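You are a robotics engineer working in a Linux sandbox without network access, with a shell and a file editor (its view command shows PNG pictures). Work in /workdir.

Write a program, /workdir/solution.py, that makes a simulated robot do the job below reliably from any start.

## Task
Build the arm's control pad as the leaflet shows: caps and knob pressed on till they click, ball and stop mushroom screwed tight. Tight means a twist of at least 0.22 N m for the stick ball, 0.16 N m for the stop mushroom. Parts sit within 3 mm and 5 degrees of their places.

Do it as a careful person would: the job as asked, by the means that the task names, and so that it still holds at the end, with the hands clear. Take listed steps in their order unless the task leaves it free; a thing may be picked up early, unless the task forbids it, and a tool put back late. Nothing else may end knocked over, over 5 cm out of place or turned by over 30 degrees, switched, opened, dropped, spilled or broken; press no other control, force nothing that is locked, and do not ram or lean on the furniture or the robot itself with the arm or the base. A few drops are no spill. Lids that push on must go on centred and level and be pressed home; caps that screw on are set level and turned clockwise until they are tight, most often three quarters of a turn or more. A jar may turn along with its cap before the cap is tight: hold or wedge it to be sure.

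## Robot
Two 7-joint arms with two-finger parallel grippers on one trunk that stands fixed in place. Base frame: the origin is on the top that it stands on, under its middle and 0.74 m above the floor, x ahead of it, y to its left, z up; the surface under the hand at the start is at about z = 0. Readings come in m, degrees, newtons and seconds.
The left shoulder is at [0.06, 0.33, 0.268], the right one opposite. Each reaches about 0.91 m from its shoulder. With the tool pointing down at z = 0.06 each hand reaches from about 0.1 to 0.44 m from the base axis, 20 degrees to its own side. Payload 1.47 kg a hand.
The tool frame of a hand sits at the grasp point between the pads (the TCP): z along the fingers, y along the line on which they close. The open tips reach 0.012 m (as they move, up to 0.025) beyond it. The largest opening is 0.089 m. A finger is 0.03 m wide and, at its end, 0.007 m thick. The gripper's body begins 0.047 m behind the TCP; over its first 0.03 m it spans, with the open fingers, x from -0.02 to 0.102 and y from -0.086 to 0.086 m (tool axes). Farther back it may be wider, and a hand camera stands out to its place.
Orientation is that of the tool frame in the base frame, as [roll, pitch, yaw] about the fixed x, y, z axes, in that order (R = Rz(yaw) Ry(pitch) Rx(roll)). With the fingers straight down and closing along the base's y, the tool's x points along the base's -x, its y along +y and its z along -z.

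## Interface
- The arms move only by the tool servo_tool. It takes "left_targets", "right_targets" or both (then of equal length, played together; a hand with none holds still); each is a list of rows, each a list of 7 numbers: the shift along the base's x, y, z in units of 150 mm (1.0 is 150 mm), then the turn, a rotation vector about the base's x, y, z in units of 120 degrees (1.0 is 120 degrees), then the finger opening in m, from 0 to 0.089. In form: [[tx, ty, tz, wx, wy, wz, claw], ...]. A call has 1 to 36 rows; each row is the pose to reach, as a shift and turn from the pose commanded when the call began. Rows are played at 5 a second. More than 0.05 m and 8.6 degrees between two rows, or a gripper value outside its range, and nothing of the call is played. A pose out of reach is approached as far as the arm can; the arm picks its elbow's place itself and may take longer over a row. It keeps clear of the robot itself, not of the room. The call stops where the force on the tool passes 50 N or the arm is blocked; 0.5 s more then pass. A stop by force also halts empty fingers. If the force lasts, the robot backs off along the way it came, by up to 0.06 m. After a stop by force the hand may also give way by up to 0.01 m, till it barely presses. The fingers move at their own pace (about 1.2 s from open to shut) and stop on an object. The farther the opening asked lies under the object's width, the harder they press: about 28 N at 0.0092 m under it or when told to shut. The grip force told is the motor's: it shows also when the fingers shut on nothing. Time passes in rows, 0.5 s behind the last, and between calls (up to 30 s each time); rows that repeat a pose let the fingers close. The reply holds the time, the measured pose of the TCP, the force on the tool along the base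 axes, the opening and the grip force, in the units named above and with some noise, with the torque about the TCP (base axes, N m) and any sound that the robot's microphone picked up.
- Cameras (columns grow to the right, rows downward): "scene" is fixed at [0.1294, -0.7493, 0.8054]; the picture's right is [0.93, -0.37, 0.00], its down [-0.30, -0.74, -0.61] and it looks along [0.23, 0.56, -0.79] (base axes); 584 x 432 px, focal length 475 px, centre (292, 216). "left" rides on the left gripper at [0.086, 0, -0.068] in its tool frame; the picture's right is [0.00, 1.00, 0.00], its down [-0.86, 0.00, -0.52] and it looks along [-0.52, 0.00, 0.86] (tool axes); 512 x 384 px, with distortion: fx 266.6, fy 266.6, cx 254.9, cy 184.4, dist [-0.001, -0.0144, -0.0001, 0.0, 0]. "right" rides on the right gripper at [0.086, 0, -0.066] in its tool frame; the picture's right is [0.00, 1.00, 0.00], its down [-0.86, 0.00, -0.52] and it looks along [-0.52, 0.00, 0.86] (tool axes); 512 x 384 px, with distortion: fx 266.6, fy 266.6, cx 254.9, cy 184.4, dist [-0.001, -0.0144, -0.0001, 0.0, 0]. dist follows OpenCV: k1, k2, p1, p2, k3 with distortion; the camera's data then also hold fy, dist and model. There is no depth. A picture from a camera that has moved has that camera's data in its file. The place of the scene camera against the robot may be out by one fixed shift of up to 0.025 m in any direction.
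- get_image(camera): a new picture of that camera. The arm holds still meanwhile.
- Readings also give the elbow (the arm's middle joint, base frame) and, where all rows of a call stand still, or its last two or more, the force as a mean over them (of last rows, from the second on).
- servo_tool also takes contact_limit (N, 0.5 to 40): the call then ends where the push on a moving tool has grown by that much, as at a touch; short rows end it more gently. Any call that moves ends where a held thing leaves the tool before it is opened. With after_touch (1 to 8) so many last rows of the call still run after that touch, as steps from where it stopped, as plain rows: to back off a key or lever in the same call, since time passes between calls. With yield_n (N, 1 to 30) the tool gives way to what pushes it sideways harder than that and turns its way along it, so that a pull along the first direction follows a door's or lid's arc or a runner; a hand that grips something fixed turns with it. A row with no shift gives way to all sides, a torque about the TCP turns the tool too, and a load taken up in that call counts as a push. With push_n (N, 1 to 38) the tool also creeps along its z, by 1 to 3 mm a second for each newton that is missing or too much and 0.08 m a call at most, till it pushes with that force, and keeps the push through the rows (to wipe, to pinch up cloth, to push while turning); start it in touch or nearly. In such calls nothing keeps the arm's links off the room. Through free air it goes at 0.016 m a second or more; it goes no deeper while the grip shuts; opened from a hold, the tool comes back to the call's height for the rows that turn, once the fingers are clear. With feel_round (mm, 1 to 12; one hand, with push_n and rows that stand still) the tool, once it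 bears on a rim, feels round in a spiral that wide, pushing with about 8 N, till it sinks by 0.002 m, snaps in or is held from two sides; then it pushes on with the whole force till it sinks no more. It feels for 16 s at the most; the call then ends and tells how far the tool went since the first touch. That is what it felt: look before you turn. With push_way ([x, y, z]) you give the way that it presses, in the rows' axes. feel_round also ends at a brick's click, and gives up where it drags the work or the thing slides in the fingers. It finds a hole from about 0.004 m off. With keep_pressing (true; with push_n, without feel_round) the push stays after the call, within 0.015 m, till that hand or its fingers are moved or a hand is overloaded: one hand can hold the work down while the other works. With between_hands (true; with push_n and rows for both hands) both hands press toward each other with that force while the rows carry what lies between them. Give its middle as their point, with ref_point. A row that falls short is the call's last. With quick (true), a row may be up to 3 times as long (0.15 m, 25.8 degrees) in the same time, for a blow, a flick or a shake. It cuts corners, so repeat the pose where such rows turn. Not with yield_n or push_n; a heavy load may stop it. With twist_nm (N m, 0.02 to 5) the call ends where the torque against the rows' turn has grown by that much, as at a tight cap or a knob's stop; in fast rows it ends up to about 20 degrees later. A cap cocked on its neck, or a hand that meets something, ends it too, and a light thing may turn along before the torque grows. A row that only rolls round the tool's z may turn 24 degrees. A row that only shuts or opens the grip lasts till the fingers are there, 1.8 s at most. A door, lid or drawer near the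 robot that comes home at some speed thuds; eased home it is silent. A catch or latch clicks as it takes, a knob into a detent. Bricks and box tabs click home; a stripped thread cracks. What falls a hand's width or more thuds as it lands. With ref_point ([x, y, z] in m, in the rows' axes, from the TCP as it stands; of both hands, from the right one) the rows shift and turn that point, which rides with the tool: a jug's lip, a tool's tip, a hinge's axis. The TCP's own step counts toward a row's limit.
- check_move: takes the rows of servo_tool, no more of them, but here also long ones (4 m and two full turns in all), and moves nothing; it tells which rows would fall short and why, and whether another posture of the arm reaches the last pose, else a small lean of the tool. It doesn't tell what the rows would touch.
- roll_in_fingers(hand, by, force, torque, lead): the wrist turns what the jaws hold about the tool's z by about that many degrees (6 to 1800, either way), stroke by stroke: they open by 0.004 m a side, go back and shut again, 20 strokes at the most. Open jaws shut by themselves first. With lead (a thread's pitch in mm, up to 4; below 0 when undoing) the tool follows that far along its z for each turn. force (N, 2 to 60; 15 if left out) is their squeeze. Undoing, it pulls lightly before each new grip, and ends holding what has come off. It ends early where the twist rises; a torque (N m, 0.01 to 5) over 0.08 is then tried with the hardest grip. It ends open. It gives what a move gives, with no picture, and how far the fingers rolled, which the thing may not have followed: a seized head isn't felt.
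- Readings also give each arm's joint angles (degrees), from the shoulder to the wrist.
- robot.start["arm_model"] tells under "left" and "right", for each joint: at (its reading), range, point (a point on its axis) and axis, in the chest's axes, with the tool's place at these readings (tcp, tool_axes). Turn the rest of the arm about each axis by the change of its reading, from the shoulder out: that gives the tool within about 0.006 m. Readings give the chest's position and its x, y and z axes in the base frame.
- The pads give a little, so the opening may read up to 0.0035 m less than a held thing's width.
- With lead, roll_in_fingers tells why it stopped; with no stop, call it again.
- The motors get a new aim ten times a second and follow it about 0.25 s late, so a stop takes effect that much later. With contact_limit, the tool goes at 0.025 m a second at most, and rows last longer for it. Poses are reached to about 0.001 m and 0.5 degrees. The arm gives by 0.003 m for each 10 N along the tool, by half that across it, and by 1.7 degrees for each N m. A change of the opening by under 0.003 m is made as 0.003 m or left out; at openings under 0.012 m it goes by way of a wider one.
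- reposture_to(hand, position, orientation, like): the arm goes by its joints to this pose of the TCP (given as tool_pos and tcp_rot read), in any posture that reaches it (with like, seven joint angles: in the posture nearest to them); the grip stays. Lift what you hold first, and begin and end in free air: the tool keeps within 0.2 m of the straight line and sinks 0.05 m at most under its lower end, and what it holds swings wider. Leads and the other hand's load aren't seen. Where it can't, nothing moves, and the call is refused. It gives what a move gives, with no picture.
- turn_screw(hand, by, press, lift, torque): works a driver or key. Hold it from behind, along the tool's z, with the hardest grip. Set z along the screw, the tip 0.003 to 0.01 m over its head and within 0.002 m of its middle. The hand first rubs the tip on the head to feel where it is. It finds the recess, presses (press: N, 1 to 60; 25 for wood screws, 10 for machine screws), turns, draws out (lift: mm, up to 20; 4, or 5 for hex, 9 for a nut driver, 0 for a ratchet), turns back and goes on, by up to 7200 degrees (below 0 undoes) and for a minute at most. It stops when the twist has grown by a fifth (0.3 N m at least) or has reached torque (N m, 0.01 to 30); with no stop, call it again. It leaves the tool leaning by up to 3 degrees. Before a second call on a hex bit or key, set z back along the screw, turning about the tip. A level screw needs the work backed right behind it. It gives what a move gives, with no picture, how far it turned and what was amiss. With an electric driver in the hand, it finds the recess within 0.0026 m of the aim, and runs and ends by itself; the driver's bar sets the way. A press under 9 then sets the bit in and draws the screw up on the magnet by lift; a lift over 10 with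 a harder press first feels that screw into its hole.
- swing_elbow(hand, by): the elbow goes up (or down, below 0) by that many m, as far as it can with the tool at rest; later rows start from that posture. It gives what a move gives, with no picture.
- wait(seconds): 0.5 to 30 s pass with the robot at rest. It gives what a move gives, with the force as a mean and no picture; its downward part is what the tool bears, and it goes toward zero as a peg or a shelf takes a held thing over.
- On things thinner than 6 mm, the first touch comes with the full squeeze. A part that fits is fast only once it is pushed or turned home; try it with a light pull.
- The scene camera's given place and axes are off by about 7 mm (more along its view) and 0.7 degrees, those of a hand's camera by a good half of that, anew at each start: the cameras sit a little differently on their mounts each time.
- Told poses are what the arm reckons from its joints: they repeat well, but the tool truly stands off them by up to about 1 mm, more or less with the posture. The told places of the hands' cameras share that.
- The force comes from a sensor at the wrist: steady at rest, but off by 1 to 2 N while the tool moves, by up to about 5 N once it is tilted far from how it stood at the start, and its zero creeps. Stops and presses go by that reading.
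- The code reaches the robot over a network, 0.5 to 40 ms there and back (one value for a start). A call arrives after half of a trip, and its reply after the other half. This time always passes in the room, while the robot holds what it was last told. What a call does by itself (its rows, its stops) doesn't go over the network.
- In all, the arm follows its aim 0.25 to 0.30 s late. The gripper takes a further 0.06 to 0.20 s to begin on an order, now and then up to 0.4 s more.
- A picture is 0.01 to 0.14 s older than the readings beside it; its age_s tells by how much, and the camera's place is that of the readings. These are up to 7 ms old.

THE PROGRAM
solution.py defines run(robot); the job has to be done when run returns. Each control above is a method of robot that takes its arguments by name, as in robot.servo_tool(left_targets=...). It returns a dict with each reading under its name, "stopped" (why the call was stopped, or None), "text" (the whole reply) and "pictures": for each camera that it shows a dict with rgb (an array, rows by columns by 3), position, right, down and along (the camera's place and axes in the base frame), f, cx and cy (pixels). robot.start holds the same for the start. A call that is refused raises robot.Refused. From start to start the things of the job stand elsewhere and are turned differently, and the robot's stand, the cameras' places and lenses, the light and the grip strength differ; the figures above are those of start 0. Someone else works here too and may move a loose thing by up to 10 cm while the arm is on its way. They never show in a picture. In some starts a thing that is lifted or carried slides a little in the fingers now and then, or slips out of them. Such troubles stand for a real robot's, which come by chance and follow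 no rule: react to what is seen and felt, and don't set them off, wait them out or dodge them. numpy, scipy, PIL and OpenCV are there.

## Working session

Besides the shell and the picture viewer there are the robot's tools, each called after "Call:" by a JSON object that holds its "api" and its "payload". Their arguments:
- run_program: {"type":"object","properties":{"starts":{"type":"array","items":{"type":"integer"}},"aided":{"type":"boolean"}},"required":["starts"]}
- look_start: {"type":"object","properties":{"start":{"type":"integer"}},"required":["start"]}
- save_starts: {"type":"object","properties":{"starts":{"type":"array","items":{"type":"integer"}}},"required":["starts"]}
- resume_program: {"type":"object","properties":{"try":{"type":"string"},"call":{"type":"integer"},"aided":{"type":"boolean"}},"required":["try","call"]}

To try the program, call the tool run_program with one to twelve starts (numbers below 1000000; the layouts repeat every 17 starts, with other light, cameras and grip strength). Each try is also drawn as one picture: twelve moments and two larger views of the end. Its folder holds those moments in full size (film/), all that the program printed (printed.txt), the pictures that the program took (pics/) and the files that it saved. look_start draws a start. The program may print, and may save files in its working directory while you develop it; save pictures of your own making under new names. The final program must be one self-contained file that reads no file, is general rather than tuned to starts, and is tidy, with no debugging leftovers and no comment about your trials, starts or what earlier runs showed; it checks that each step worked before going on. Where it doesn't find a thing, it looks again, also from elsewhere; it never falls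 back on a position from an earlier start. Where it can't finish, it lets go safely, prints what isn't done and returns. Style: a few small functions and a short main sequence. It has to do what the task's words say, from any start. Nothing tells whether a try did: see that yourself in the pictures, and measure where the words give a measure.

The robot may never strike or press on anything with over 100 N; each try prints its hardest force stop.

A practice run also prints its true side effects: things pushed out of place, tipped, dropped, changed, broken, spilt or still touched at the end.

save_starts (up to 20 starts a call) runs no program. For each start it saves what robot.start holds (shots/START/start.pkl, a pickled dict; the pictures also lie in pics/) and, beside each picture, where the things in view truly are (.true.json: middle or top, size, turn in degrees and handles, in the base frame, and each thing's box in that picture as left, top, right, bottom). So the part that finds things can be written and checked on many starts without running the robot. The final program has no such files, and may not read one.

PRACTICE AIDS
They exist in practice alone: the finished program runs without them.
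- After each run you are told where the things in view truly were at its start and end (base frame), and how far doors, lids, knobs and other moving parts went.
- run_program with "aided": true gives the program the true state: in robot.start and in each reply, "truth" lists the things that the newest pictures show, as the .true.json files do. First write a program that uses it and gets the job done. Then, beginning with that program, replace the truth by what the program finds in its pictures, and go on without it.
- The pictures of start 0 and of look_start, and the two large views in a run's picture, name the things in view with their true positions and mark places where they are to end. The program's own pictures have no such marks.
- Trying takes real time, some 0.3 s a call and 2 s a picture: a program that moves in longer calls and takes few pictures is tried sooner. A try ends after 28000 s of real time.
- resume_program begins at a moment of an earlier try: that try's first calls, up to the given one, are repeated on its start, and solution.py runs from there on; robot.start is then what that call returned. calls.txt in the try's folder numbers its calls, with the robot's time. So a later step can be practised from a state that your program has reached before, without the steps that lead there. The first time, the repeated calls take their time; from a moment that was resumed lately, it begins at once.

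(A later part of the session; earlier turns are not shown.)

View /workdir/tmp/a.png

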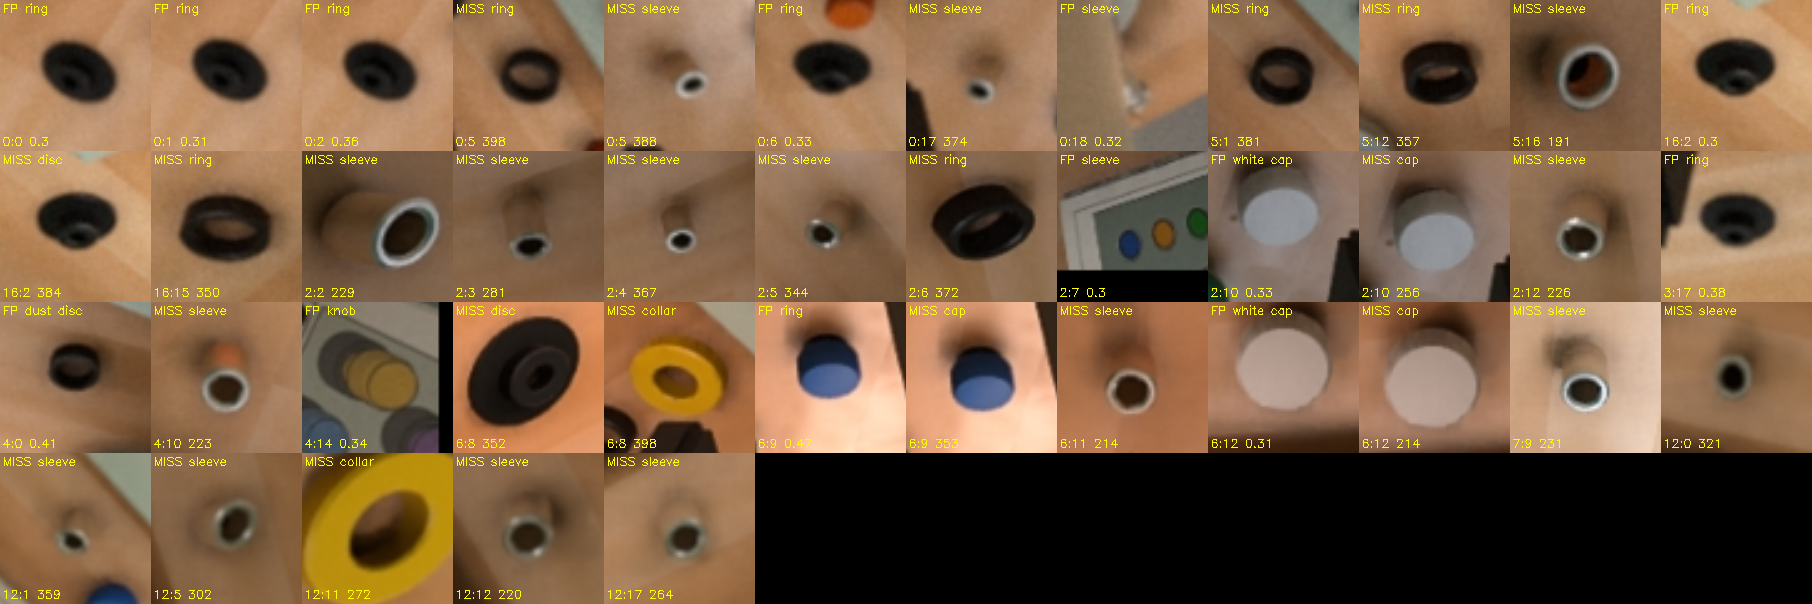

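```bash
cd /workdir && ls && cat build.sh && cat dev.py && cat src/a_head.py src/a_kinds.py src/b_view.py src/c_labels.py
```

```text
build.sh
dev.py
e.py
lib0.py
lib1.py
pics
runs
shots
solution.py
src
start0
tmp
#!/bin/bash
cd /workdir; cat src/*.py > solution.py; [ "$1" = final ] || cat dev.py >> solution.py; python3 -m pyflakes solution.py 2>/dev/null; python3 -c "import solution"; wc -l solution.py


# ======== dev wrapper
import pickle as _pk, traceback as _tb, time as _time
np.set_printoptions(suppress=True, precision=2, linewidth=170)
_run, _look, _note, LOG, STATE = run, Arm.look, Arm.note, [], {}
TIMES = {}
class _Spy:
    def __init__(s, robot): s.r = robot; s.n = 0
    def __getattr__(s, k):
        f = getattr(s.r, k)
        if k in ("start", "Refused"): return f
        def g(**kw):
            t0 = _time.time(); r = f(**kw); TIMES[k] = TIMES.get(k, 0) + np.array([1, _time.time() - t0]); s.n += 1; STATE["last"] = r; STATE["n"] = s.n
            if k == "check_move":
                if "every row is in reach" not in r["text"]: print("   ?", s.n, len(list(kw.values())[0]), r["text"].split("(", 1)[-1][:50])
            else:
                for x in r.get("text", "").split("\n"):
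                    if any(w in x for w in ("leant", "thud", "crack", "short", "out of reach", "left the tool")): print("   >", s.n, k, x[:200])
            return r
        return g
def _lk(self):
    v = _look(self); r = STATE["last"]
    p = dict(r["pictures"][self.side]); p["rgb"] = cv2.imencode(".png", p["rgb"])[1]
    LOG.append(dict(picture=p, tool=v.tool, tool_axes=v.tool_axes, gap=v.gap, truth=r.get("truth"), side=self.side, call=STATE["n"],
                    tag="/".join(f.name for f in _tb.extract_stack()[-4:-1])))
    STATE[self.side] = self
    return v
Arm.look = _lk
_binit = Bench.__init__
def _bi(self, *a): _binit(self, *a); STATE["bench"] = self
Bench.__init__ = _bi
def run(robot):
    t0 = _time.time()
    try: _run(_Spy(robot))
    except Exception: print(_tb.format_exc())
    _pk.dump(dict(views=LOG, frame=tuple(STATE["bench"].frame or ()), mounts={s: STATE[s].mount for s in BASES if s in STATE}), open("log.pkl", "wb"))
    print("calls", STATE["n"], "pictures", len(LOG), "real", round(_time.time() - t0), TIMES)
"""Builds the arm's control pad: rings, caps, knob, collar, mushroom, disc, sleeve and ball.

Lengths are in millimetres and angles in degrees. Places on the console are given as (u, v):
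u to the right and v away from a reader of its labels, from the middle of its top.
"""
from collections import namedtuple
from contextlib import suppress
from functools import lru_cache
from itertools import cycle, product

import cv2
import numpy as np
from scipy.ndimage import gaussian_filter1d
from scipy.optimize import least_squares
from scipy.spatial.transform import Rotation

UP = np.array([0.0, 0.0, 1.0])
WIDE, TRAVEL = 89.0, 140.0
BASES = {"left": np.array([60.0, 330.0]), "right": np.array([60.0, -330.0])}
ROBOT_PILLARS = [(0, 0, 48, 110), (45, 0, 32, 120), (-50, 0, 35, 130), (25, 0, 28, 400),
                 *((x + dx, y, radius, height) for x, y in BASES.values()
                   for dx, radius, height in ((0, 64, 14), (0, 48, 200), (-70, 28, 60)))]

# The console: half its length and width, the height of its top, its posts and printed labels.
HALF, TOP = np.array([145.0, 80.0]), 36.0
POSTS = {"HOME": (0, 21), "SLOW": (50, 21), "GRIP": (0, -37), "DROP": (50, -37), "TURN": (100, -37),
         "SPEED": (-62, 51), "STOP": (112, 35), "MOVE": (-85, -23)}
POST_ROOM = {"SPEED": (11, 61), "STOP": (24, 78), "MOVE": (21, 102)}
LABELS = {"HOME": (0, -3), "SLOW": (50, -3), "GRIP": (0, -61), "DROP": (50, -61), "TURN": (100, -61),
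          "SPEED": (-62, 32), "MOVE": (-85, -55)}
LABEL_HALF = np.array([20.0, 5.5])
LETTER_WIDTHS = {"I": 3.06, "LT": 6.72, "EPSV": 7.34, "DHNRU": 7.94, "GO": 8.56, "M": 9.16, "W": 10.38}


class Trouble(Exception):
    """A step did not work."""


def unit(angle):
    return np.array([np.cos(np.radians(angle)), np.sin(np.radians(angle))])


def bearing(vector):
    return np.degrees(np.arctan2(vector[1], vector[0]))


def turn_z(angle):
    return Rotation.from_euler("z", angle, degrees=True).as_matrix()


def grid(half, step):
    """Points (u, v, 0) of a rectangle round the origin, as rows by columns by 3."""
    u, v = np.meshgrid(*(np.arange(-round(h / step), round(h / step) + 1) * step for h in half))
    return np.dstack([u, v, 0 * u])


class Frame(namedtuple("Frame", "x y yaw")):
    """Where the console stands."""

    def to_base(self, points):
        return np.asarray(points) @ turn_z(self.yaw).T + [self.x, self.y, 0]

    def from_base(self, points):
        return (np.asarray(points) - [self.x, self.y, 0]) @ turn_z(self.yaw)


class Kind(namedtuple("Kind", "name colour profile bore width tips rim home")):
    """A sort of part: its outside as (radius, height) corners and the radius of its through hole;
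    its width and the height of the fingertips where it is gripped; and the height of its underside
    where it meets its post and where it is home."""

    @property
    def radius(self):
        return max(radius for radius, _ in self.profile)

    @property
    def height(self):
        return self.profile[-1][1]


def cap(name, colour):
    return Kind(name + " cap", colour, ((10.6, 0), (14.7, 6.8), (14.7, 16.9), (12, 20)), (), 30, 9, 52, 45)


WOOD = (160, 122, 88)
RING = Kind("ring", (42, 38, 36), ((16.8, 0.2), (17, 10.7), (15.7, 12)), ((12.5, 0.4), (12.3, 10.4)), 34, 2, 41, 36)
CAPS = {"HOME": cap("white", (150, 150, 148)), "SLOW": cap("purple", (97, 46, 139)), "GRIP": cap("green", (37, 114, 31)),
        "DROP": cap("amber", (155, 104, 15)), "TURN": cap("blue", (29, 71, 128))}
KNOB = Kind("knob", (180, 90, 35), ((11, 0.2), (11, 17.5), (8.6, 20)), (), 22, 5, 51, 40)
COLLAR = Kind("collar", (171, 134, 25), ((23.8, 0.3), (23.8, 10.5), (22, 12.5)), (), 47, 2, 48, 36)
MUSHROOM = Kind("mushroom", (133, 26, 19), ((11.4, 0), (19.9, 11.4), (20, 20.3), (16.5, 23.9), (9, 26), (0, 27)), (), 40, 12, 60, 49.5)
DISC = Kind("dust disc", (50, 49, 47), ((20.8, 0), (21, 2.3), (10.2, 12)), (), 21, 3, 70, 36)
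SLEEVE = Kind("sleeve", (135, 122, 106), ((7.6, 20.5), (7, 22)), ((5.25, 20.3), (6, 21.8)), 15.5, 8, 70, 48)
BALL = Kind("ball", (26, 101, 89), tuple((17.1 * np.cos(a), 15 + 17.1 * np.sin(a)) for a in np.linspace(-1.05, 1.57, 20)),
            (), 34.5, 7, 80, 69)
STEPS = [*((RING, post) for post in CAPS), *((kind, post) for post, kind in CAPS.items()), (KNOB, "SPEED"),
         (COLLAR, "STOP"), (MUSHROOM, "STOP"), (DISC, "MOVE"), (SLEEVE, "MOVE"), (BALL, "MOVE")]


# ---------------------------------------------------------------- pictures

class View:
    """A picture and the place of its camera. A hand's view also knows the tool's pose."""

    def __init__(self, picture, tool=None, tool_axes=None, gap=None):
        self.rgb = picture["rgb"].astype(np.float32)
        self.focal = np.array([picture["f"], picture.get("fy", picture["f"])])
        self.centre = np.array([picture["cx"], picture["cy"]])
        self.dist = picture.get("dist", np.zeros(5))
        self.told_axes = Rotation.from_matrix(np.array([picture[k] for k in ("right", "down", "along")]).T).as_matrix()
        self.origin, self.axes = np.array(picture["position"]) * 1000, self.told_axes
        self.tool, self.tool_axes, self.gap = tool, tool_axes, gap

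    def mounted(self, mount):
        """Places the camera by its mount: a shift from the tool and a small turn, in its own axes."""
        self.origin = self.tool + self.told_axes @ mount[:3]
        self.axes = self.told_axes @ Rotation.from_rotvec(mount[3:], degrees=True).as_matrix()
        return self

    def project(self, points):
        local = (np.asarray(points) - self.origin) @ self.axes
        depth = np.maximum(local[..., 2], 1e-3)
        x, y = local[..., 0] / depth, local[..., 1] / depth
        r2 = np.minimum(x * x + y * y, 2.5)
        k1, k2, p1, p2, k3 = self.dist
        gain = 1 + r2 * (k1 + r2 * (k2 + r2 * k3))
        bent = np.stack([x * gain + p2 * r2 + 2 * x * (p1 * y + p2 * x), y * gain + p1 * r2 + 2 * y * (p1 * y + p2 * x)], -1)
        return bent * self.focal + self.centre

    def inside(self, pixels, margin=1):
        return ((pixels >= margin) & (pixels <= np.array(self.rgb.shape[1::-1]) - 1 - margin)).all(-1)

    def sample(self, pixels, image=None):
        pixels = np.clip(pixels, -1e4, 1e4).astype(np.float32)
        return cv2.remap(self.rgb if image is None else image, pixels[..., 0], pixels[..., 1], cv2.INTER_LINEAR)


def warmth(rgb):
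    """High on the wooden table, near zero on grey things."""
    return (rgb[..., 0] - rgb[..., 2]) / (rgb.sum(-1) + 20)


def guess_consoles(view, step=5.0, count=4):
    """Likely places of the console in a wide view: a grey rectangle with table all round it."""
    middle = np.array([350.0, 0.0, TOP - 10])
    box = (np.abs(grid(HALF + 30, step)[..., :2]) <= HALF).all(-1)
    kernel = np.where(box, 1 / box.sum(), -1 / (~box).sum())
    found = []
    for yaw in range(-180, 1, 4):
        points = grid((520, 520), step) @ turn_z(yaw).T + middle
        pixels = view.project(points)
        seen, rgb = view.inside(pixels), view.sample(pixels)
        warm = warmth(rgb)
        grey = np.clip(2 - 3 * warm / np.percentile(warm[seen], 70), 0, 1)
        score = cv2.filter2D(np.where(seen, grey, 0.5), -1, kernel) * (np.linalg.norm(points - middle, axis=-1) < 380)
        best = np.unravel_index(score.argmax(), score.shape)
        found.append((score[best], Frame(*points[best][:2], yaw)))
    frames = []
    for _, frame in sorted(found, reverse=True):
        if all(np.hypot(frame.x - f.x, frame.y - f.y) > 50 or abs(frame.yaw - f.yaw) > 15 for f in frames):
            frames.append(frame)
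    return frames[:count]


# ---------------------------------------------------------------- reading the console's labels

@lru_cache(None)
def drawn(word, step):
    """The ink of a printed label, with step mm to the pixel and rows along v."""
    widths = [next(width for letters, width in LETTER_WIDTHS.items() if letter in letters) for letter in word]
    widths = np.array(widths) * min(1.0, 35.7 / sum(widths)) * 40
    sheet, left = np.zeros((450, 1610), np.float32), 805 - widths.sum() / 2
    for letter, width in zip(word, widths):
        glyph = cv2.putText(np.zeros((200, 200), np.uint8), letter, (40, 150), cv2.FONT_HERSHEY_SIMPLEX, 4, 1, 16)
        x, y, w, h = cv2.boundingRect(glyph)
        inset = 0 if letter in "TVW" else 24
        first, last = round(left + inset), round(left + width - inset)
        sheet[71:379, first:last] = cv2.resize(glyph[y:y + h, x:x + w].astype(np.float32), (last - first, 308))
        left += width
    small = cv2.resize(sheet[::-1], grid(LABEL_HALF, step).shape[1::-1], interpolation=cv2.INTER_AREA)
    return cv2.GaussianBlur(small, (0, 0), 1.6)


def ink(view, frame, middle, half, step):
    """How much darker than its surroundings each point of a piece of the console's top looks."""
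    pixels = view.project(frame.to_base(grid(half, step) + [*middle, TOP]))
    grey = view.sample(pixels).mean(-1) + 1
    size = int(5 / step) | 1
    paper = cv2.morphologyEx(cv2.GaussianBlur(grey, (0, 0), 0.5 / step), cv2.MORPH_CLOSE, np.ones((size, size)))
    return (1 - grey / cv2.blur(paper, (size, size))) * view.inside(pixels)


def summit(scores):
    """The highest score and its place from the middle, as columns and rows with fractions."""
    row, column = np.unravel_index(scores[1:-1, 1:-1].argmax(), np.array(scores.shape) - 2)
    near = scores[row:row + 3, column:column + 3]
    fraction = [np.clip((a - c) / min(2 * (a - 2 * b + c), -1e-6), -1, 1) for a, b, c in (near[1], near[:, 1])]
    return near[1, 1], np.array([column, row]) + 1 + fraction - (np.array(scores.shape[::-1]) - 1) / 2


def read_labels(view, frame, slack=5.0, step=0.25):
    """Pairs of a label's place on the console and its pixel, for those seen near where they are due."""
    found = []
    for word, place in LABELS.items():
        if view.inside(view.project(frame.to_base(grid(LABEL_HALF, 5.0) + [*place, TOP]))).all():
            patch = ink(view, frame, place, LABEL_HALF + slack, step)
            score, shift = summit(cv2.matchTemplate(patch, drawn(word, step), cv2.TM_CCOEFF_NORMED))
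            if score > 0.78:
                found.append(([*place, TOP], view.project(frame.to_base([*(place + shift * step), TOP]))))
    return found


def search_labels(view, frame, reach=130, turn=30):
    """The place near the given one where the pattern of all labels fits best."""
    pattern = np.zeros(grid(HALF, 1.0).shape[:2], np.float32)
    for word, place in LABELS.items():
        label = drawn(word, 1.0)
        column, row = np.round(place + HALF - LABEL_HALF).astype(int)
        pattern[row:row + label.shape[0], column:column + label.shape[1]] = label
    pattern -= cv2.GaussianBlur(pattern, (0, 0), 6)
    found = []
    for change in np.arange(-turn, turn + 1, 1.5):
        turned = frame._replace(yaw=frame.yaw + change)
        patch = np.clip(ink(view, turned, (0, 0), HALF + reach, 1.0), 0, 0.4)
        score, shift = summit(cv2.matchTemplate(patch, pattern, cv2.TM_CCORR))
        found.append((score, Frame(*turned.to_base([*shift, 0])[:2], turned.yaw)))
    return max(found)[1]


def misfit(view, frame, labels):
    return np.ravel([view.project(frame.to_base(place)) - pixel for place, pixel in labels])


def locate_console(view, frame, least=2):
    """Where the labels put the console, or None if too few of them can be read."""
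    labels = read_labels(view, frame)
    if len(labels) < least:
        frame = search_labels(view, frame)
        labels = read_labels(view, frame)
    if len(labels) < least:
        return None
    fit = least_squares(lambda x: np.r_[misfit(view, Frame(*x), labels), 0.2 * (x[2] - frame.yaw)], frame,
                        loss="soft_l1", f_scale=0.3)
    return Frame(*fit.x)


def fit_mount(views, frame, mount):
    """The camera's mount and the console's place that best explain the labels in views from all round."""
    def errors(x):
        parts = [misfit(view.mounted(x[3:]), Frame(*x[:3]), labels) for view, labels in sights]
        return np.concatenate(parts + [0.02 * (x[3:] - mount)])

    x = np.r_[frame, mount]
    for slack in (12.0, 3.0):
        sights = [(view, read_labels(view.mounted(x[3:]), Frame(*x[:3]), slack)) for view in views]
        fit = least_squares(errors, x, loss="soft_l1", f_scale=0.4)
        x = fit.x
    if sum(len(labels) > 1 for _, labels in sights) < 0.7 * len(views) or np.median(np.abs(fit.fun)) > 0.5:
        raise Trouble("the views of the console do not agree")
    return Frame(*x[:3]), x[3:]
```

```bash
cd /workdir && cat src/d_arm.py src/e_room.py src/f_parts.py src/g_find.py src/z_main.py
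```

```text
# ---------------------------------------------------------------- moving an arm

class Pose(namedtuple("Pose", "radius azimuth height roll lean")):
    """A tool pose as seen from the arm's base. At roll 0 the camera looks outward, at lean 0 the fingers point down."""

    def cartesian(self, base):
        axes = Rotation.from_euler("ZYZ", [self.azimuth, -self.lean, self.roll], degrees=True).as_matrix()
        return np.r_[base + self.radius * unit(self.azimuth), self.height], axes @ np.diag([-1.0, 1, -1])


def tip_reach(gap):
    """How far the fingertips stand out beyond the TCP at this opening."""
    return np.interp(gap, [0, 15, 30, 40, 48, 56, 70, 89], [24.5, 25.4, 25.2, 24.5, 23.5, 22.2, 18.9, 12.3])


class Arm:
    """One arm. It keeps the pose last commanded (aim, aim_axes) and the last readings."""

    def __init__(self, robot, side):
        self.robot, self.side, self.base = robot, side, BASES[side]
        self.wrist_sense = np.sign(robot.start["arm_model"][side]["axis"][6][2])
        self.note(robot.start)
        self.aim, self.aim_axes, self.opening = self.at, self.axes, WIDE
        first = View(robot.start["pictures"][side])
        self.mount = np.r_[(first.origin - self.at) @ first.axes, 0, 0, 0]

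    def note(self, reply):
        def reading(name):
            return np.array(reply[f"{self.side}_{name}"], float)

        self.at = reading("tool_pos") * 1000
        self.axes = Rotation.from_euler("xyz", reading("tcp_rot"), degrees=True).as_matrix()
        self.force, self.torque = reading("wrist_force"), reading("ft_torque")
        self.gap, self.squeeze = reading("finger_gap") * 1000, reading("finger_force")
        self.wrist = reading("joint angles")[6]
        self.stopped, self.text = reply["stopped"], reply["text"]

    def pose_at(self, point, roll, lean=0.0):
        outward = point[:2] - self.base
        return Pose(np.linalg.norm(outward), bearing(outward), point[2], roll, lean)

    def pose(self):
        pose = self.pose_at(self.aim, 0.0)
        axes = turn_z(-pose.azimuth) @ self.aim_axes @ np.diag([-1.0, 1, -1])
        lean = np.degrees(np.arctan2(-axes[0, 2], axes[2, 2]))
        roll = bearing(Rotation.from_euler("y", lean, degrees=True).apply(axes[:, 0]))
        by_wrist = 180 + self.wrist_sense * self.wrist
        return pose._replace(roll=by_wrist + (roll - by_wrist + 180) % 360 - 180, lean=lean)

    def rows(self, path):
        rows, last = [], np.zeros(3)
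        for point, axes in path:
            turn = Rotation.from_matrix(axes @ self.aim_axes.T).as_rotvec(degrees=True)
            if np.linalg.norm(turn - last) > 180:
                turn *= 1 - 360 / max(np.linalg.norm(turn), 1)
            rows.append([*(point - self.aim) / 150, *turn / 120, self.opening / 1000])
            last = turn
        return {f"{self.side}_targets": rows}

    def reaches(self, path):
        some = path[::-1][::-(-len(path) // 36)][::-1]
        return "every row is in reach" in self.robot.check_move(**self.rows(some))["text"]

    def play(self, path, **options):
        """Plays (point, axes) rows. Tells whether the tool got to the last of them."""
        for first in range(0, len(path), 36):
            rows = path[first:first + 36]
            self.note(self.robot.servo_tool(**self.rows(rows), **options))
            self.aim, self.aim_axes = np.array(rows[-1][0], float), rows[-1][1]
            turned = Rotation.from_matrix(self.axes @ self.aim_axes.T).magnitude() > 0.05
            if self.stopped or turned or "push_n" in options or np.linalg.norm(self.at - self.aim) > 12:
                self.aim, self.aim_axes = self.at, self.axes
                return False
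        return True

    def line(self, point, axes=None, step=45.0):
        turn = Rotation.from_matrix((self.aim_axes if axes is None else axes) @ self.aim_axes.T).as_rotvec()
        count = int(max(np.linalg.norm(point - self.aim) / step, np.degrees(np.linalg.norm(turn)) / 8)) + 1
        return [(self.aim + (point - self.aim) * share, Rotation.from_rotvec(turn * share).as_matrix() @ self.aim_axes)
                for share in np.arange(1, count + 1) / count]

    def move(self, point, axes=None, step=45.0, **options):
        return self.play(self.line(point, axes, step), **options)

    def hold(self, rows=2, **options):
        return self.play([(self.aim, self.aim_axes)] * rows, **options)

    def grip(self, opening):
        self.opening = float(np.clip(opening, 0, WIDE))
        self.hold()

    def sweep(self, *poses):
        """Rows round the arm's base from the present pose through the given ones."""
        path, last = [], np.array(self.pose())
        for pose in map(np.array, poses):
            radius, azimuth, height, roll, lean = change = pose - last
            shift = np.linalg.norm([radius, height, np.radians(azimuth) * max(last[0], pose[0])])
            count = int(max(shift / 45, np.hypot(abs(azimuth) + abs(roll), lean) / 8)) + 1
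            path += [Pose(*(last + change * k / count)).cartesian(self.base) for k in range(1, count + 1)]
            last = pose
        return path

    def look(self):
        self.hold()
        picture = self.robot.get_image(camera=self.side)["pictures"][self.side]
        return View(picture, self.at, self.axes, self.gap).mounted(self.mount)


# ---------------------------------------------------------------- keeping clear

def finger_points(opening):
    """Corners of both fingers, in the tool's axes."""
    corners = ((0, 0), (0, 7), (18, 11), (32, 11), (45, 17), (58, 28), (70, 42), (70, 0))
    return np.array([(x, side * (opening / 2 + out), tip_reach(opening) - back)
                     for x in (-15, 0, 15) for side in (-1, 1) for back, out in corners])


def hand_points(opening):
    """Points on the outside of the fingers, the gripper and its camera, in the tool's axes."""
    camera = [(x, y, z) for x in (60, 80, 102) for y in (-24, 0, 24) for z in (-47, -90)]
    body = [(*unit(angle) * radii, z) for angle in range(0, 360, 20)
            for z, radii in ((-47, (20, 50)), (-77, (38, 80)), (-120, (70, 60)), (-200, (70, 50)))]
    return np.vstack([finger_points(opening), camera, body])


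class Bench:
    """What is known of the table: where the console stands and where the loose parts lie."""

    def __init__(self, frame):
        self.frame, self.parts = frame, []

    def pillars(self, but=None):
        """Upright things as x, y, radius and height."""
        posts = [(*self.frame.to_base([*place, 0])[:2], *POST_ROOM.get(name, (17, 66))) for name, place in POSTS.items()]
        loose = [(*part.place, part.kind.radius, part.kind.height) for part in self.parts if part is not but]
        return np.array(posts + loose + ROBOT_PILLARS)

    def clearance(self, points, but=None):
        """How far the points stay from all that stands on the table, and from the walls."""
        points = np.reshape(points, (-1, 3))
        u, v, z = self.frame.from_base(points).T
        console = np.max([abs(u) - HALF[0], abs(v) - HALF[1], z - TOP], axis=0)
        leaflet = np.max([abs(u) - 240, 0.59 * z - 0.81 * (v - 185), z - 270], axis=0)
        x, y, radius, height = self.pillars(but).T
        pillars = np.maximum(np.hypot(points[:, :1] - x, points[:, 1:2] - y) - radius, points[:, 2:] - height)
        return min(console.min(), leaflet.min(), pillars.min(), 410 - v.max())

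    def room(self, path, opening, but=None):
        return self.clearance([point + hand_points(opening) @ axes.T for point, axes in path], but)


def route(arm, bench, goal):
    """Rows to the goal that keep clear of the room and of the robot itself, or None."""
    start = arm.pose()
    for height, tucked in product((TRAVEL, 230, 320), (False, True)):
        first, last = (pose._replace(height=max(pose.height, height)) for pose in (start, goal))
        between = [first._replace(radius=195, roll=180), last._replace(radius=195, roll=180)] if tucked else []
        path = arm.sweep(first, *between, last, goal)
        least = min(12, bench.room(path[:1], arm.opening) - 1, bench.room(path[-1:], arm.opening) - 1)
        if bench.room(path, arm.opening) >= least and arm.reaches(path):
            return path
    return None


def travel(arm, bench, goal):
    path = route(arm, bench, goal)
    if path is None or not arm.play(path):
        raise Trouble(f"the {arm.side} arm finds no way")


def park(arm, bench):
    """Takes the hand high up, out of the other arm's way."""
    goal = Pose(330, -40 * np.sign(arm.base[1]), 800, 180, 90)
    if arm.at[2] < 700:
        travel(arm, bench, goal._replace(radius=380, height=400, lean=0))
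        arm.play(arm.sweep(goal))


# ---------------------------------------------------------------- seeing parts

Part = namedtuple("Part", "kind place score")
AROUND = unit(np.arange(0, 360, 2.0)).T


def tint(rgb):
    """Red against green, green against blue, and some brightness. Its differences don't depend on the light."""
    return np.log(np.asarray(rgb, np.float32) + 12) @ np.float32([[1, 0, 0.12], [-1, 1, 0.12], [0, -1, 0.12]])


def cover(view, *bodies):
    """A mask of the pixels taken up by convex bodies, each given by points."""
    mask = np.zeros(view.rgb.shape[:2], np.float32)
    for points in bodies:
        pixels = view.project(points[(points - view.origin) @ view.axes[:, 2] > 15])
        if len(pixels):
            cv2.fillConvexPoly(mask, cv2.convexHull(np.round(pixels).astype(np.int32)), 1)
    return cv2.dilate(mask, np.ones((5, 5)))


def own_fingers(view):
    points = finger_points(view.gap)
    return cover(view, *(view.tool + points[points[:, 1] * side > 0] @ view.tool_axes.T for side in (-1, 1)))


def circle(radius, height):
    return np.c_[radius * AROUND, np.full(len(AROUND), height)]


def outline(view, kind, foot, axes):
    """Points of a part, in its own axes, that lie on its outline, and the ways out of the part there, in pixels."""
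    def extremes(points):
        pixels = view.project(foot + points @ axes.T)
        best = (pixels @ ways.T).argmax(0)
        return points[best], pixels[best]

    ways = AROUND[::3]
    points, normals = [extremes(np.vstack([circle(*corner) for corner in kind.profile]))[0]], [ways]
    if kind.bore:
        ends = [extremes(circle(*corner)) for corner in kind.bore]
        for (rim, pixels), (_, other) in (ends, ends[::-1]):
            shown = (pixels @ ways.T <= (other * ways).sum(1)).all(1)
            points.append(rim[shown])
            normals.append(-ways[shown])
    return np.vstack(points), np.vstack(normals)


def edges(view, pixels, normals, reach):
    """Steps along each normal, and how sharply the colour changes at each of them."""
    steps = np.arange(-reach - 2, reach + 2.1, 0.5)
    strip = view.sample(pixels[:, None] + steps[:, None] * normals[:, None])
    return steps[4:-4], np.linalg.norm(gaussian_filter1d(strip, 1.5, axis=1, order=1), axis=-1)[:, 4:-4]


def fit_part(view, kind, foot, axes, hidden, slack, spread):
    """Fits a part's outline to the picture, starting up to slack pixels off. Spread tells how freely it may
    shift along its own axes and tip about its y. Gives its foot, its axes and the share of the outline found."""
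    def posed(x):
        return foot + axes @ x[:3], axes @ Rotation.from_euler("y", x[3], degrees=True).as_matrix()

    def drawn_at(x):
        moved, turned = posed(x)
        return view.project(moved + points @ turned.T)

    def errors(x):
        off = ((drawn_at(x) - pixels) * normals).sum(1) + x[4] - offsets
        return np.r_[off * weights, x / [*spread, 0.25] * 0.4]

    x, fit = np.zeros(5), None
    for reach in (slack, 2, 2):
        points, normals = outline(view, kind, *posed(x))
        pixels = drawn_at(x)
        shown = view.inside(pixels, 3) & (view.sample(pixels[None], hidden)[0] < 0.5)
        if shown.mean() < 0.25:
            return foot, axes, 0.0
        points, normals, pixels = points[shown], normals[shown], pixels[shown]
        steps, sharp = edges(view, pixels, normals, reach)
        rows = np.arange(len(pixels))
        if fit is None:
            shifts = grid((reach, reach), 0.5)[..., :2].reshape(-1, 2)
            shifts = shifts[np.linalg.norm(shifts, axis=1) <= reach]
            shift = shifts[np.sqrt(sharp)[rows, np.round(2 * (shifts @ normals.T + reach)).astype(int)].sum(1).argmax()]
            offsets, weights = normals @ shift, np.ones(len(pixels))
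        else:
            best = sharp[:, 1:-1].argmax(1) + 1
            before, peak, after = (sharp[rows, best + k] for k in (-1, 0, 1))
            offsets = steps[best] + np.clip((before - after) / np.minimum(4 * (before - 2 * peak + after), -1e-6), -0.5, 0.5)
            weights = np.minimum(peak / (np.median(peak) + 1e-6), 1)
        fit = least_squares(errors, x, loss="soft_l1", f_scale=0.25, xtol=1e-3)
        x = fit.x
    return *posed(x), np.mean((np.abs(fit.fun[:-5]) < 0.6 * weights) & (peak > 2))


def coloured(kind, contrast):
    """Whether a contrast with the table goes the way of this part's colour."""
    wanted = tint(kind.colour) - tint(WOOD)
    least = 0.75 if np.ptp(kind.colour) < 40 else 0.93
    return contrast @ wanted > least * np.linalg.norm(contrast) * np.linalg.norm(wanted)


def likeness(view, kind, foot, hidden):
    """How much of a standing part's outline has the part's colour inside and the table's outside."""
    points, normals = outline(view, kind, foot, np.eye(3))
    pixels, wanted = view.project(foot + points), tint(kind.colour) - tint(WOOD)
    scale = view.focal[0] / np.linalg.norm(foot - view.origin)
    inner, outer = (pixels + side * scale * normals for side in (-1.3 if kind is SLEEVE else -2, 3))
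    shown = view.inside(outer) & (view.sample(outer[None], hidden)[0] < 0.5)
    if shown.mean() < 0.7:
        return 0.0
    contrast = (tint(view.sample(inner[None])) - tint(view.sample(outer[None])))[0, shown]
    if not coloured(kind, np.median(contrast[:len(AROUND[::3])], axis=0)):
        return 0.0
    return np.clip(contrast @ wanted / (wanted @ wanted) / 0.4, 0, 1).mean()


def hidden_table(view, frame):
    """A mask of what hides the table: the fingers, the console with its posts, and the leaflet."""
    console = [frame.to_base(grid(HALF, 20.0).reshape(-1, 3) + [0, 0, z]) for z in (0, TOP)]
    posts = [frame.to_base(np.vstack([circle(radius, TOP), circle(radius, height)]) + [*POSTS[name], 0])
             for name in POSTS for radius, height in [POST_ROOM.get(name, (17, 66))]]
    leaflet = [frame.to_base([u, 215 + 0.73 * z, z]) for u in range(-190, 191, 20) for z in range(0, 266, 15)]
    return np.maximum(own_fingers(view), cover(view, np.vstack(console), *posts, np.array(leaflet)))


def see_parts(view, frame, kinds, reach=380, step=2.0):
    """The parts that stand on the table in this view."""
    hidden = hidden_table(view, frame)
    points = grid((reach, reach), step) + [*view.origin[:2], 14]
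    pixels = view.project(points)
    free = view.inside(pixels) & (view.sample(pixels, hidden) < 0.5) & (np.linalg.norm(points - view.origin, axis=-1) < 480)
    colours, found = np.dstack([tint(view.sample(pixels)) * free[..., None], free]), []
    for kind in kinds:
        wanted, size = tint(kind.colour) - tint(WOOD), int(1.7 * kind.radius / step) | 1
        inner, outer = (cv2.blur(colours, (k, k)) for k in (size, 2 * size + 5))
        contrast = inner[..., :3] / (inner[..., 3:] + 1e-3) - outer[..., :3] / (outer[..., 3:] + 1e-3)
        score = cv2.GaussianBlur(contrast @ wanted / (wanted @ wanted), (0, 0), 2) * free
        peaks = (score == cv2.dilate(score, np.ones((size, size)))) & (score > 0.2) & (score < 1.8) & (inner[..., 3] > 0.8)
        for point in (point for point, seen in zip(points[peaks], contrast[peaks]) if coloured(kind, seen)):
            ray = point - view.origin
            middle = (kind.profile[0][1] + kind.height) / 2
            foot = view.origin + ray * (middle - view.origin[2]) / ray[2] - middle * UP
            slack = round(5 * view.focal[0] / np.linalg.norm(ray)) + 1
            foot, _, share = fit_part(view, kind, foot, np.eye(3), hidden, slack, (20, 20, 0.01, 0.01))
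            found.append(Part(kind, foot[:2], likeness(view, kind, foot, hidden) * share))
    return distinct(part for part in found if part.score > 0.3)


def distinct(parts):
    """The best of the parts that would overlap."""
    kept = []
    for part in sorted(parts, key=lambda part: -part.score - (part.kind is not SLEEVE)):
        if all(np.linalg.norm(part.place - other.place) > 0.9 * (part.kind.radius + other.kind.radius) for other in kept):
            kept.append(part)
    return kept


# ---------------------------------------------------------------- finding the console

def viewing(arm, target, height, roll):
    """The pose at this height and roll in which the camera has the target before the fingers."""
    heading = bearing(target[:2] - arm.base) + roll
    point = np.r_[target[:2] + unit(heading) * (86 - 0.4 * (height + 68 - target[2])), height]
    return arm.pose_at(point, roll)


def find_console(robot, arms):
    """The arm nearer to the console, the other arm, and the bench with the console's rough place."""
    for roll in (180, 110, 250):
        for guess in guess_consoles(View(robot.get_image(camera="scene")["pictures"]["scene"])):
            bench = Bench(guess)
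            arm, helper = sorted(arms, key=lambda arm: np.linalg.norm(arm.base - guess[:2]))
            with suppress(Trouble):
                park(helper, bench)
                travel(arm, bench, viewing(arm, guess.to_base([0, 0, TOP]), 260, roll))
                bench.frame = locate_console(arm.look(), guess, least=3)
                if bench.frame:
                    return arm, helper, bench
    raise Trouble("the console is not in sight")


def calibrate(arm, bench):
    """Looks at the console from all round to learn how the hand's camera really sits."""
    views = []
    for roll, heights in zip((45, 135, 225, 315), cycle([(220, 130), (130, 220)])):
        for height in heights:
            travel(arm, bench, viewing(arm, bench.frame.to_base([0, -15, TOP]), height, roll))
            views.append(arm.look())
    bench.frame, arm.mount = fit_mount(views, bench.frame, arm.mount)
    return [view.mounted(arm.mount) for view in views]


def run(robot):
    arm, helper, bench = find_console(robot, [Arm(robot, side) for side in BASES])
    views = calibrate(arm, bench)
    print(arm.side, np.array(bench.frame), arm.mount.round(2), [len(read_labels(v, bench.frame)) for v in views])
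    things = {tuple(t["centre"]): t for e in LOG for t in e["truth"] if t["size"][0] < 0.06}
    seen = []
    for k, (c, t) in enumerate(sorted(things.items(), key=lambda i: bearing(np.array(i[0][:2]) * 1000 - arm.base))):
        c = np.array(c) * 1000
        if "sleeve" not in t["name"] and any(np.linalg.norm(c - s) < 130 for s in seen):
            continue
        goal = arm.pose_at(np.r_[c[:2], 140], (180, 130, 230)[k % 3])
        goal = goal._replace(radius=max(goal.radius, 200))
        arm.opening = t["size"][0] * 1000 + 22
        with suppress(Trouble):
            travel(arm, bench, goal)
            arm.look()
            seen.append(c)
    with suppress(Trouble):
        point = bench.frame.to_base([0, 110, 200])
        arm.opening = WIDE
        travel(arm, bench, arm.pose_at(point, 35 if (bench.frame.yaw + 90 - bearing(point[:2] - arm.base)) % 360 < 180 else 325, 15))
        arm.look()
```

```bash
cd /workdir && cat tmp/common.py tmp/t9.py tmp/t10.py; ls runs; nproc
```

```text
import pickle,json,time,glob,sys
exec(''.join(open(f).read() for f in sorted(glob.glob('/workdir/src/*.py'))))
np.set_printoptions(suppress=True,precision=2,linewidth=190)
def load(run):
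    d=pickle.load(open(glob.glob(f'/workdir/runs/{run}*/log.pkl')[0],'rb')); out=[]
    for e in d['views']:
        p=dict(e['picture']); p['rgb']=cv2.imdecode(p['rgb'],1)
        v=View(p,e['tool'],e['tool_axes'],e['gap']).mounted(d['mounts'][e['side']]); v.truth=e['truth']; v.tag=e['tag']; v.call=e['call']; v.side=e['side']; v.extra=e.get('extra'); out.append(v)
    return out,Frame(*d['frame'])
def bgr(v): return v.rgb.astype(np.uint8)[...,::-1].copy()
def sheet(ims,cols,out='/workdir/tmp/a.png',scale=1):
    ims=[cv2.resize(i,None,fx=scale,fy=scale,interpolation=cv2.INTER_AREA if scale<1 else cv2.INTER_CUBIC) for i in ims]
    while len(ims)%cols: ims.append(ims[0]*0)
    cv2.imwrite(out,np.vstack([np.hstack(ims[i:i+cols]) for i in range(0,len(ims),cols)]))
RUNS=['025_start0','027_start5','027_start16','029_start2','029_start3','029_start4','029_start6','029_start7','029_start12']
def truths(V):
    T={}
    for v in V:
        for t in v.truth or []:
            if t['size'][0]<0.06: T[tuple(t['centre'])]=t['name'].split()[1]
    return [(n,np.array(c)*1000) for c,n in T.items()]
def top_colour(v,f):
    px=v.project(f.to_base(grid(HALF-10,5.0)+[0,0,TOP])); c=v.sample(px)[v.inside(px)&(px[...,1]<230)]
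    return np.median(c,0) if len(c)>300 else None
exec(open('tmp/common.py').read())
KINDS=list(dict.fromkeys(k for k,_ in STEPS))
import collections
good=collections.defaultdict(list); ims=[]
for run in sys.argv[1:] or RUNS:
    V,f=load(run); T=truths(V); t0=time.time()
    for i,v in enumerate(V):
        P=see_parts(v,f,KINDS); hid=hidden_table(v,f); bad=[]
        for p in P:
            m=[(np.linalg.norm(c[:2]-p.place),n) for n,c in T if n in p.kind.name]; d=min(m)[0] if m else 99
            if d<5: good[p.kind.name].append((p.score,d))
            elif p.kind is KNOB and not any(n=='knob' for n,c in T) and p.score>.7: pass
            else: bad.append(('FP',p.kind.name,p.place.round(),round(p.score,2),v.project([*p.place,10]).round()))
        for n,c in T:
            px=v.project(circle(22,c[2])+[*c[:2],0])
            if v.inside(px,3).all() and v.sample(px[None],hid).max()<.5 and np.linalg.norm(c-v.origin)<400 and not any(n in p.kind.name and np.linalg.norm(c[:2]-p.place)<5 for p in P):
                bad.append(('MISS',n,c[:2],round(np.linalg.norm(c-v.origin)),v.project(c).round()))
        for b in bad:
            print(run,i,*b); im=v.sample(b[-1]+grid((30,30),.4)[...,:2]).astype(np.uint8)[...,::-1].copy()
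            cv2.putText(im,f'{b[0]} {b[1]}',(2,12),0,.4,(0,255,255)); cv2.putText(im,f'{run[9:]}:{i} {b[3]}',(2,145),0,.4,(0,255,255)); ims.append(im)
    print(run,'s/view',round((time.time()-t0)/len(V),2))
for k,g in good.items(): g=np.array(g); print(k,len(g),'score',np.percentile(g[:,0],[0,5,25,50]),'err',np.percentile(g[:,1],[50,95,100]))
sheet(ims[:96],12)
exec(open('tmp/common.py').read())
m=np.array([0.33,-37.06,-100.76,-0.33,0.11,-0.42]); ims=[]
def old(r,i):
    p=pickle.load(open(f'runs/{r}_start1/S.pkl','rb'))[i]; return View(p,p['tcp'][0]*1000,p['tcp'][1],p['gap']*1000).mounted(m)
SET=[(RING,'012',1),(CAPS['GRIP'],'012',9),(KNOB,'013',1),(DISC,'013',7),(SLEEVE,'014',5),(COLLAR,'015',3),(MUSHROOM,'017',3),(BALL,'022',7)]
if __name__=='__main__':
  for k,r,i in SET:
    v=old(r,i); foot=v.tool*[1,1,0]; hid=own_fingers(v)
    f,ax,sh=fit_part(v,k,foot,np.eye(3),hid,8,(5,5,.01,.01)); print(k.name,f-foot,sh,v.tool[2])
    c=v.project(f+[0,0,k.height/2]); S=4.; im=(255*(v.sample(c+grid((60,60),1/S)[...,:2]).clip(0,255)/255)**.6).astype(np.uint8)[...,::-1].copy()
    pts,n=outline(v,k,f,ax)
    for p in v.project(f+pts): cv2.circle(im,tuple(((p-c+60)*S).round().astype(int).tolist()),1,(0,255,0) if k.name[0]!='g' else (0,0,255),-1)
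    ims.append(im[::-1,::-1])
  sheet(ims,4)
002_start1
003_start0
004_start1
005_start3
006_start3
008_start1
009_start0
009_start1
010_start1
011_start1
012_start1
013_start1
014_start1
015_start1
016_start1
017_start1
018_start1
019_start1
020_start1
021_start1
022_start1
023_start1
024_start1
025_start0
025_start5
026_start5
027_start16
027_start5
028_start5
029_start12
029_start2
029_start3
029_start4
029_start6
029_start7
2
```

```bash
cd /workdir && python3 tmp/t9.py > tmp/t9.txt; tail -14 tmp/t9.txt; grep -c FP tmp/t9.txt; grep MISS tmp/t9.txt | awk '{print $4}' | sort | uniq -c
```

```text
029_start12 17 MISS sleeve [431.  96.] 264 [254.  88.]
029_start12 s/view 1.39
white cap 89 score [0.47 0.6  0.73 0.8 ] err [1.23 2.47 4.8 ]
ring 201 score [0.5  0.62 0.71 0.78] err [1.04 2.53 4.78]
mushroom 57 score [0.53 0.61 0.76 0.82] err [1.56 2.39 2.86]
blue cap 37 score [0.79 0.86 0.95 1.  ] err [1.09 2.47 2.76]
sleeve 20 score [0.3  0.31 0.47 0.57] err [1.19 2.2  3.02]
amber cap 43 score [0.3  0.49 0.73 0.79] err [1.51 2.97 3.61]
dust disc 26 score [0.93 0.95 1.   1.  ] err [1.12 2.48 2.85]
purple cap 43 score [0.82 0.85 0.93 0.95] err [1.06 2.33 2.63]
green cap 69 score [0.67 0.77 0.86 0.92] err [1.02 2.37 3.06]
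ball 53 score [0.59 0.66 0.72 0.85] err [0.97 2.19 3.14]
collar 34 score [0.32 0.57 0.69 0.77] err [1.66 2.98 3.61]
knob 20 score [0.83 0.87 0.97 1.  ] err [0.67 1.31 1.34]
13
      3 cap
      2 collar
      2 disc
      5 ring
     16 sleeve
```

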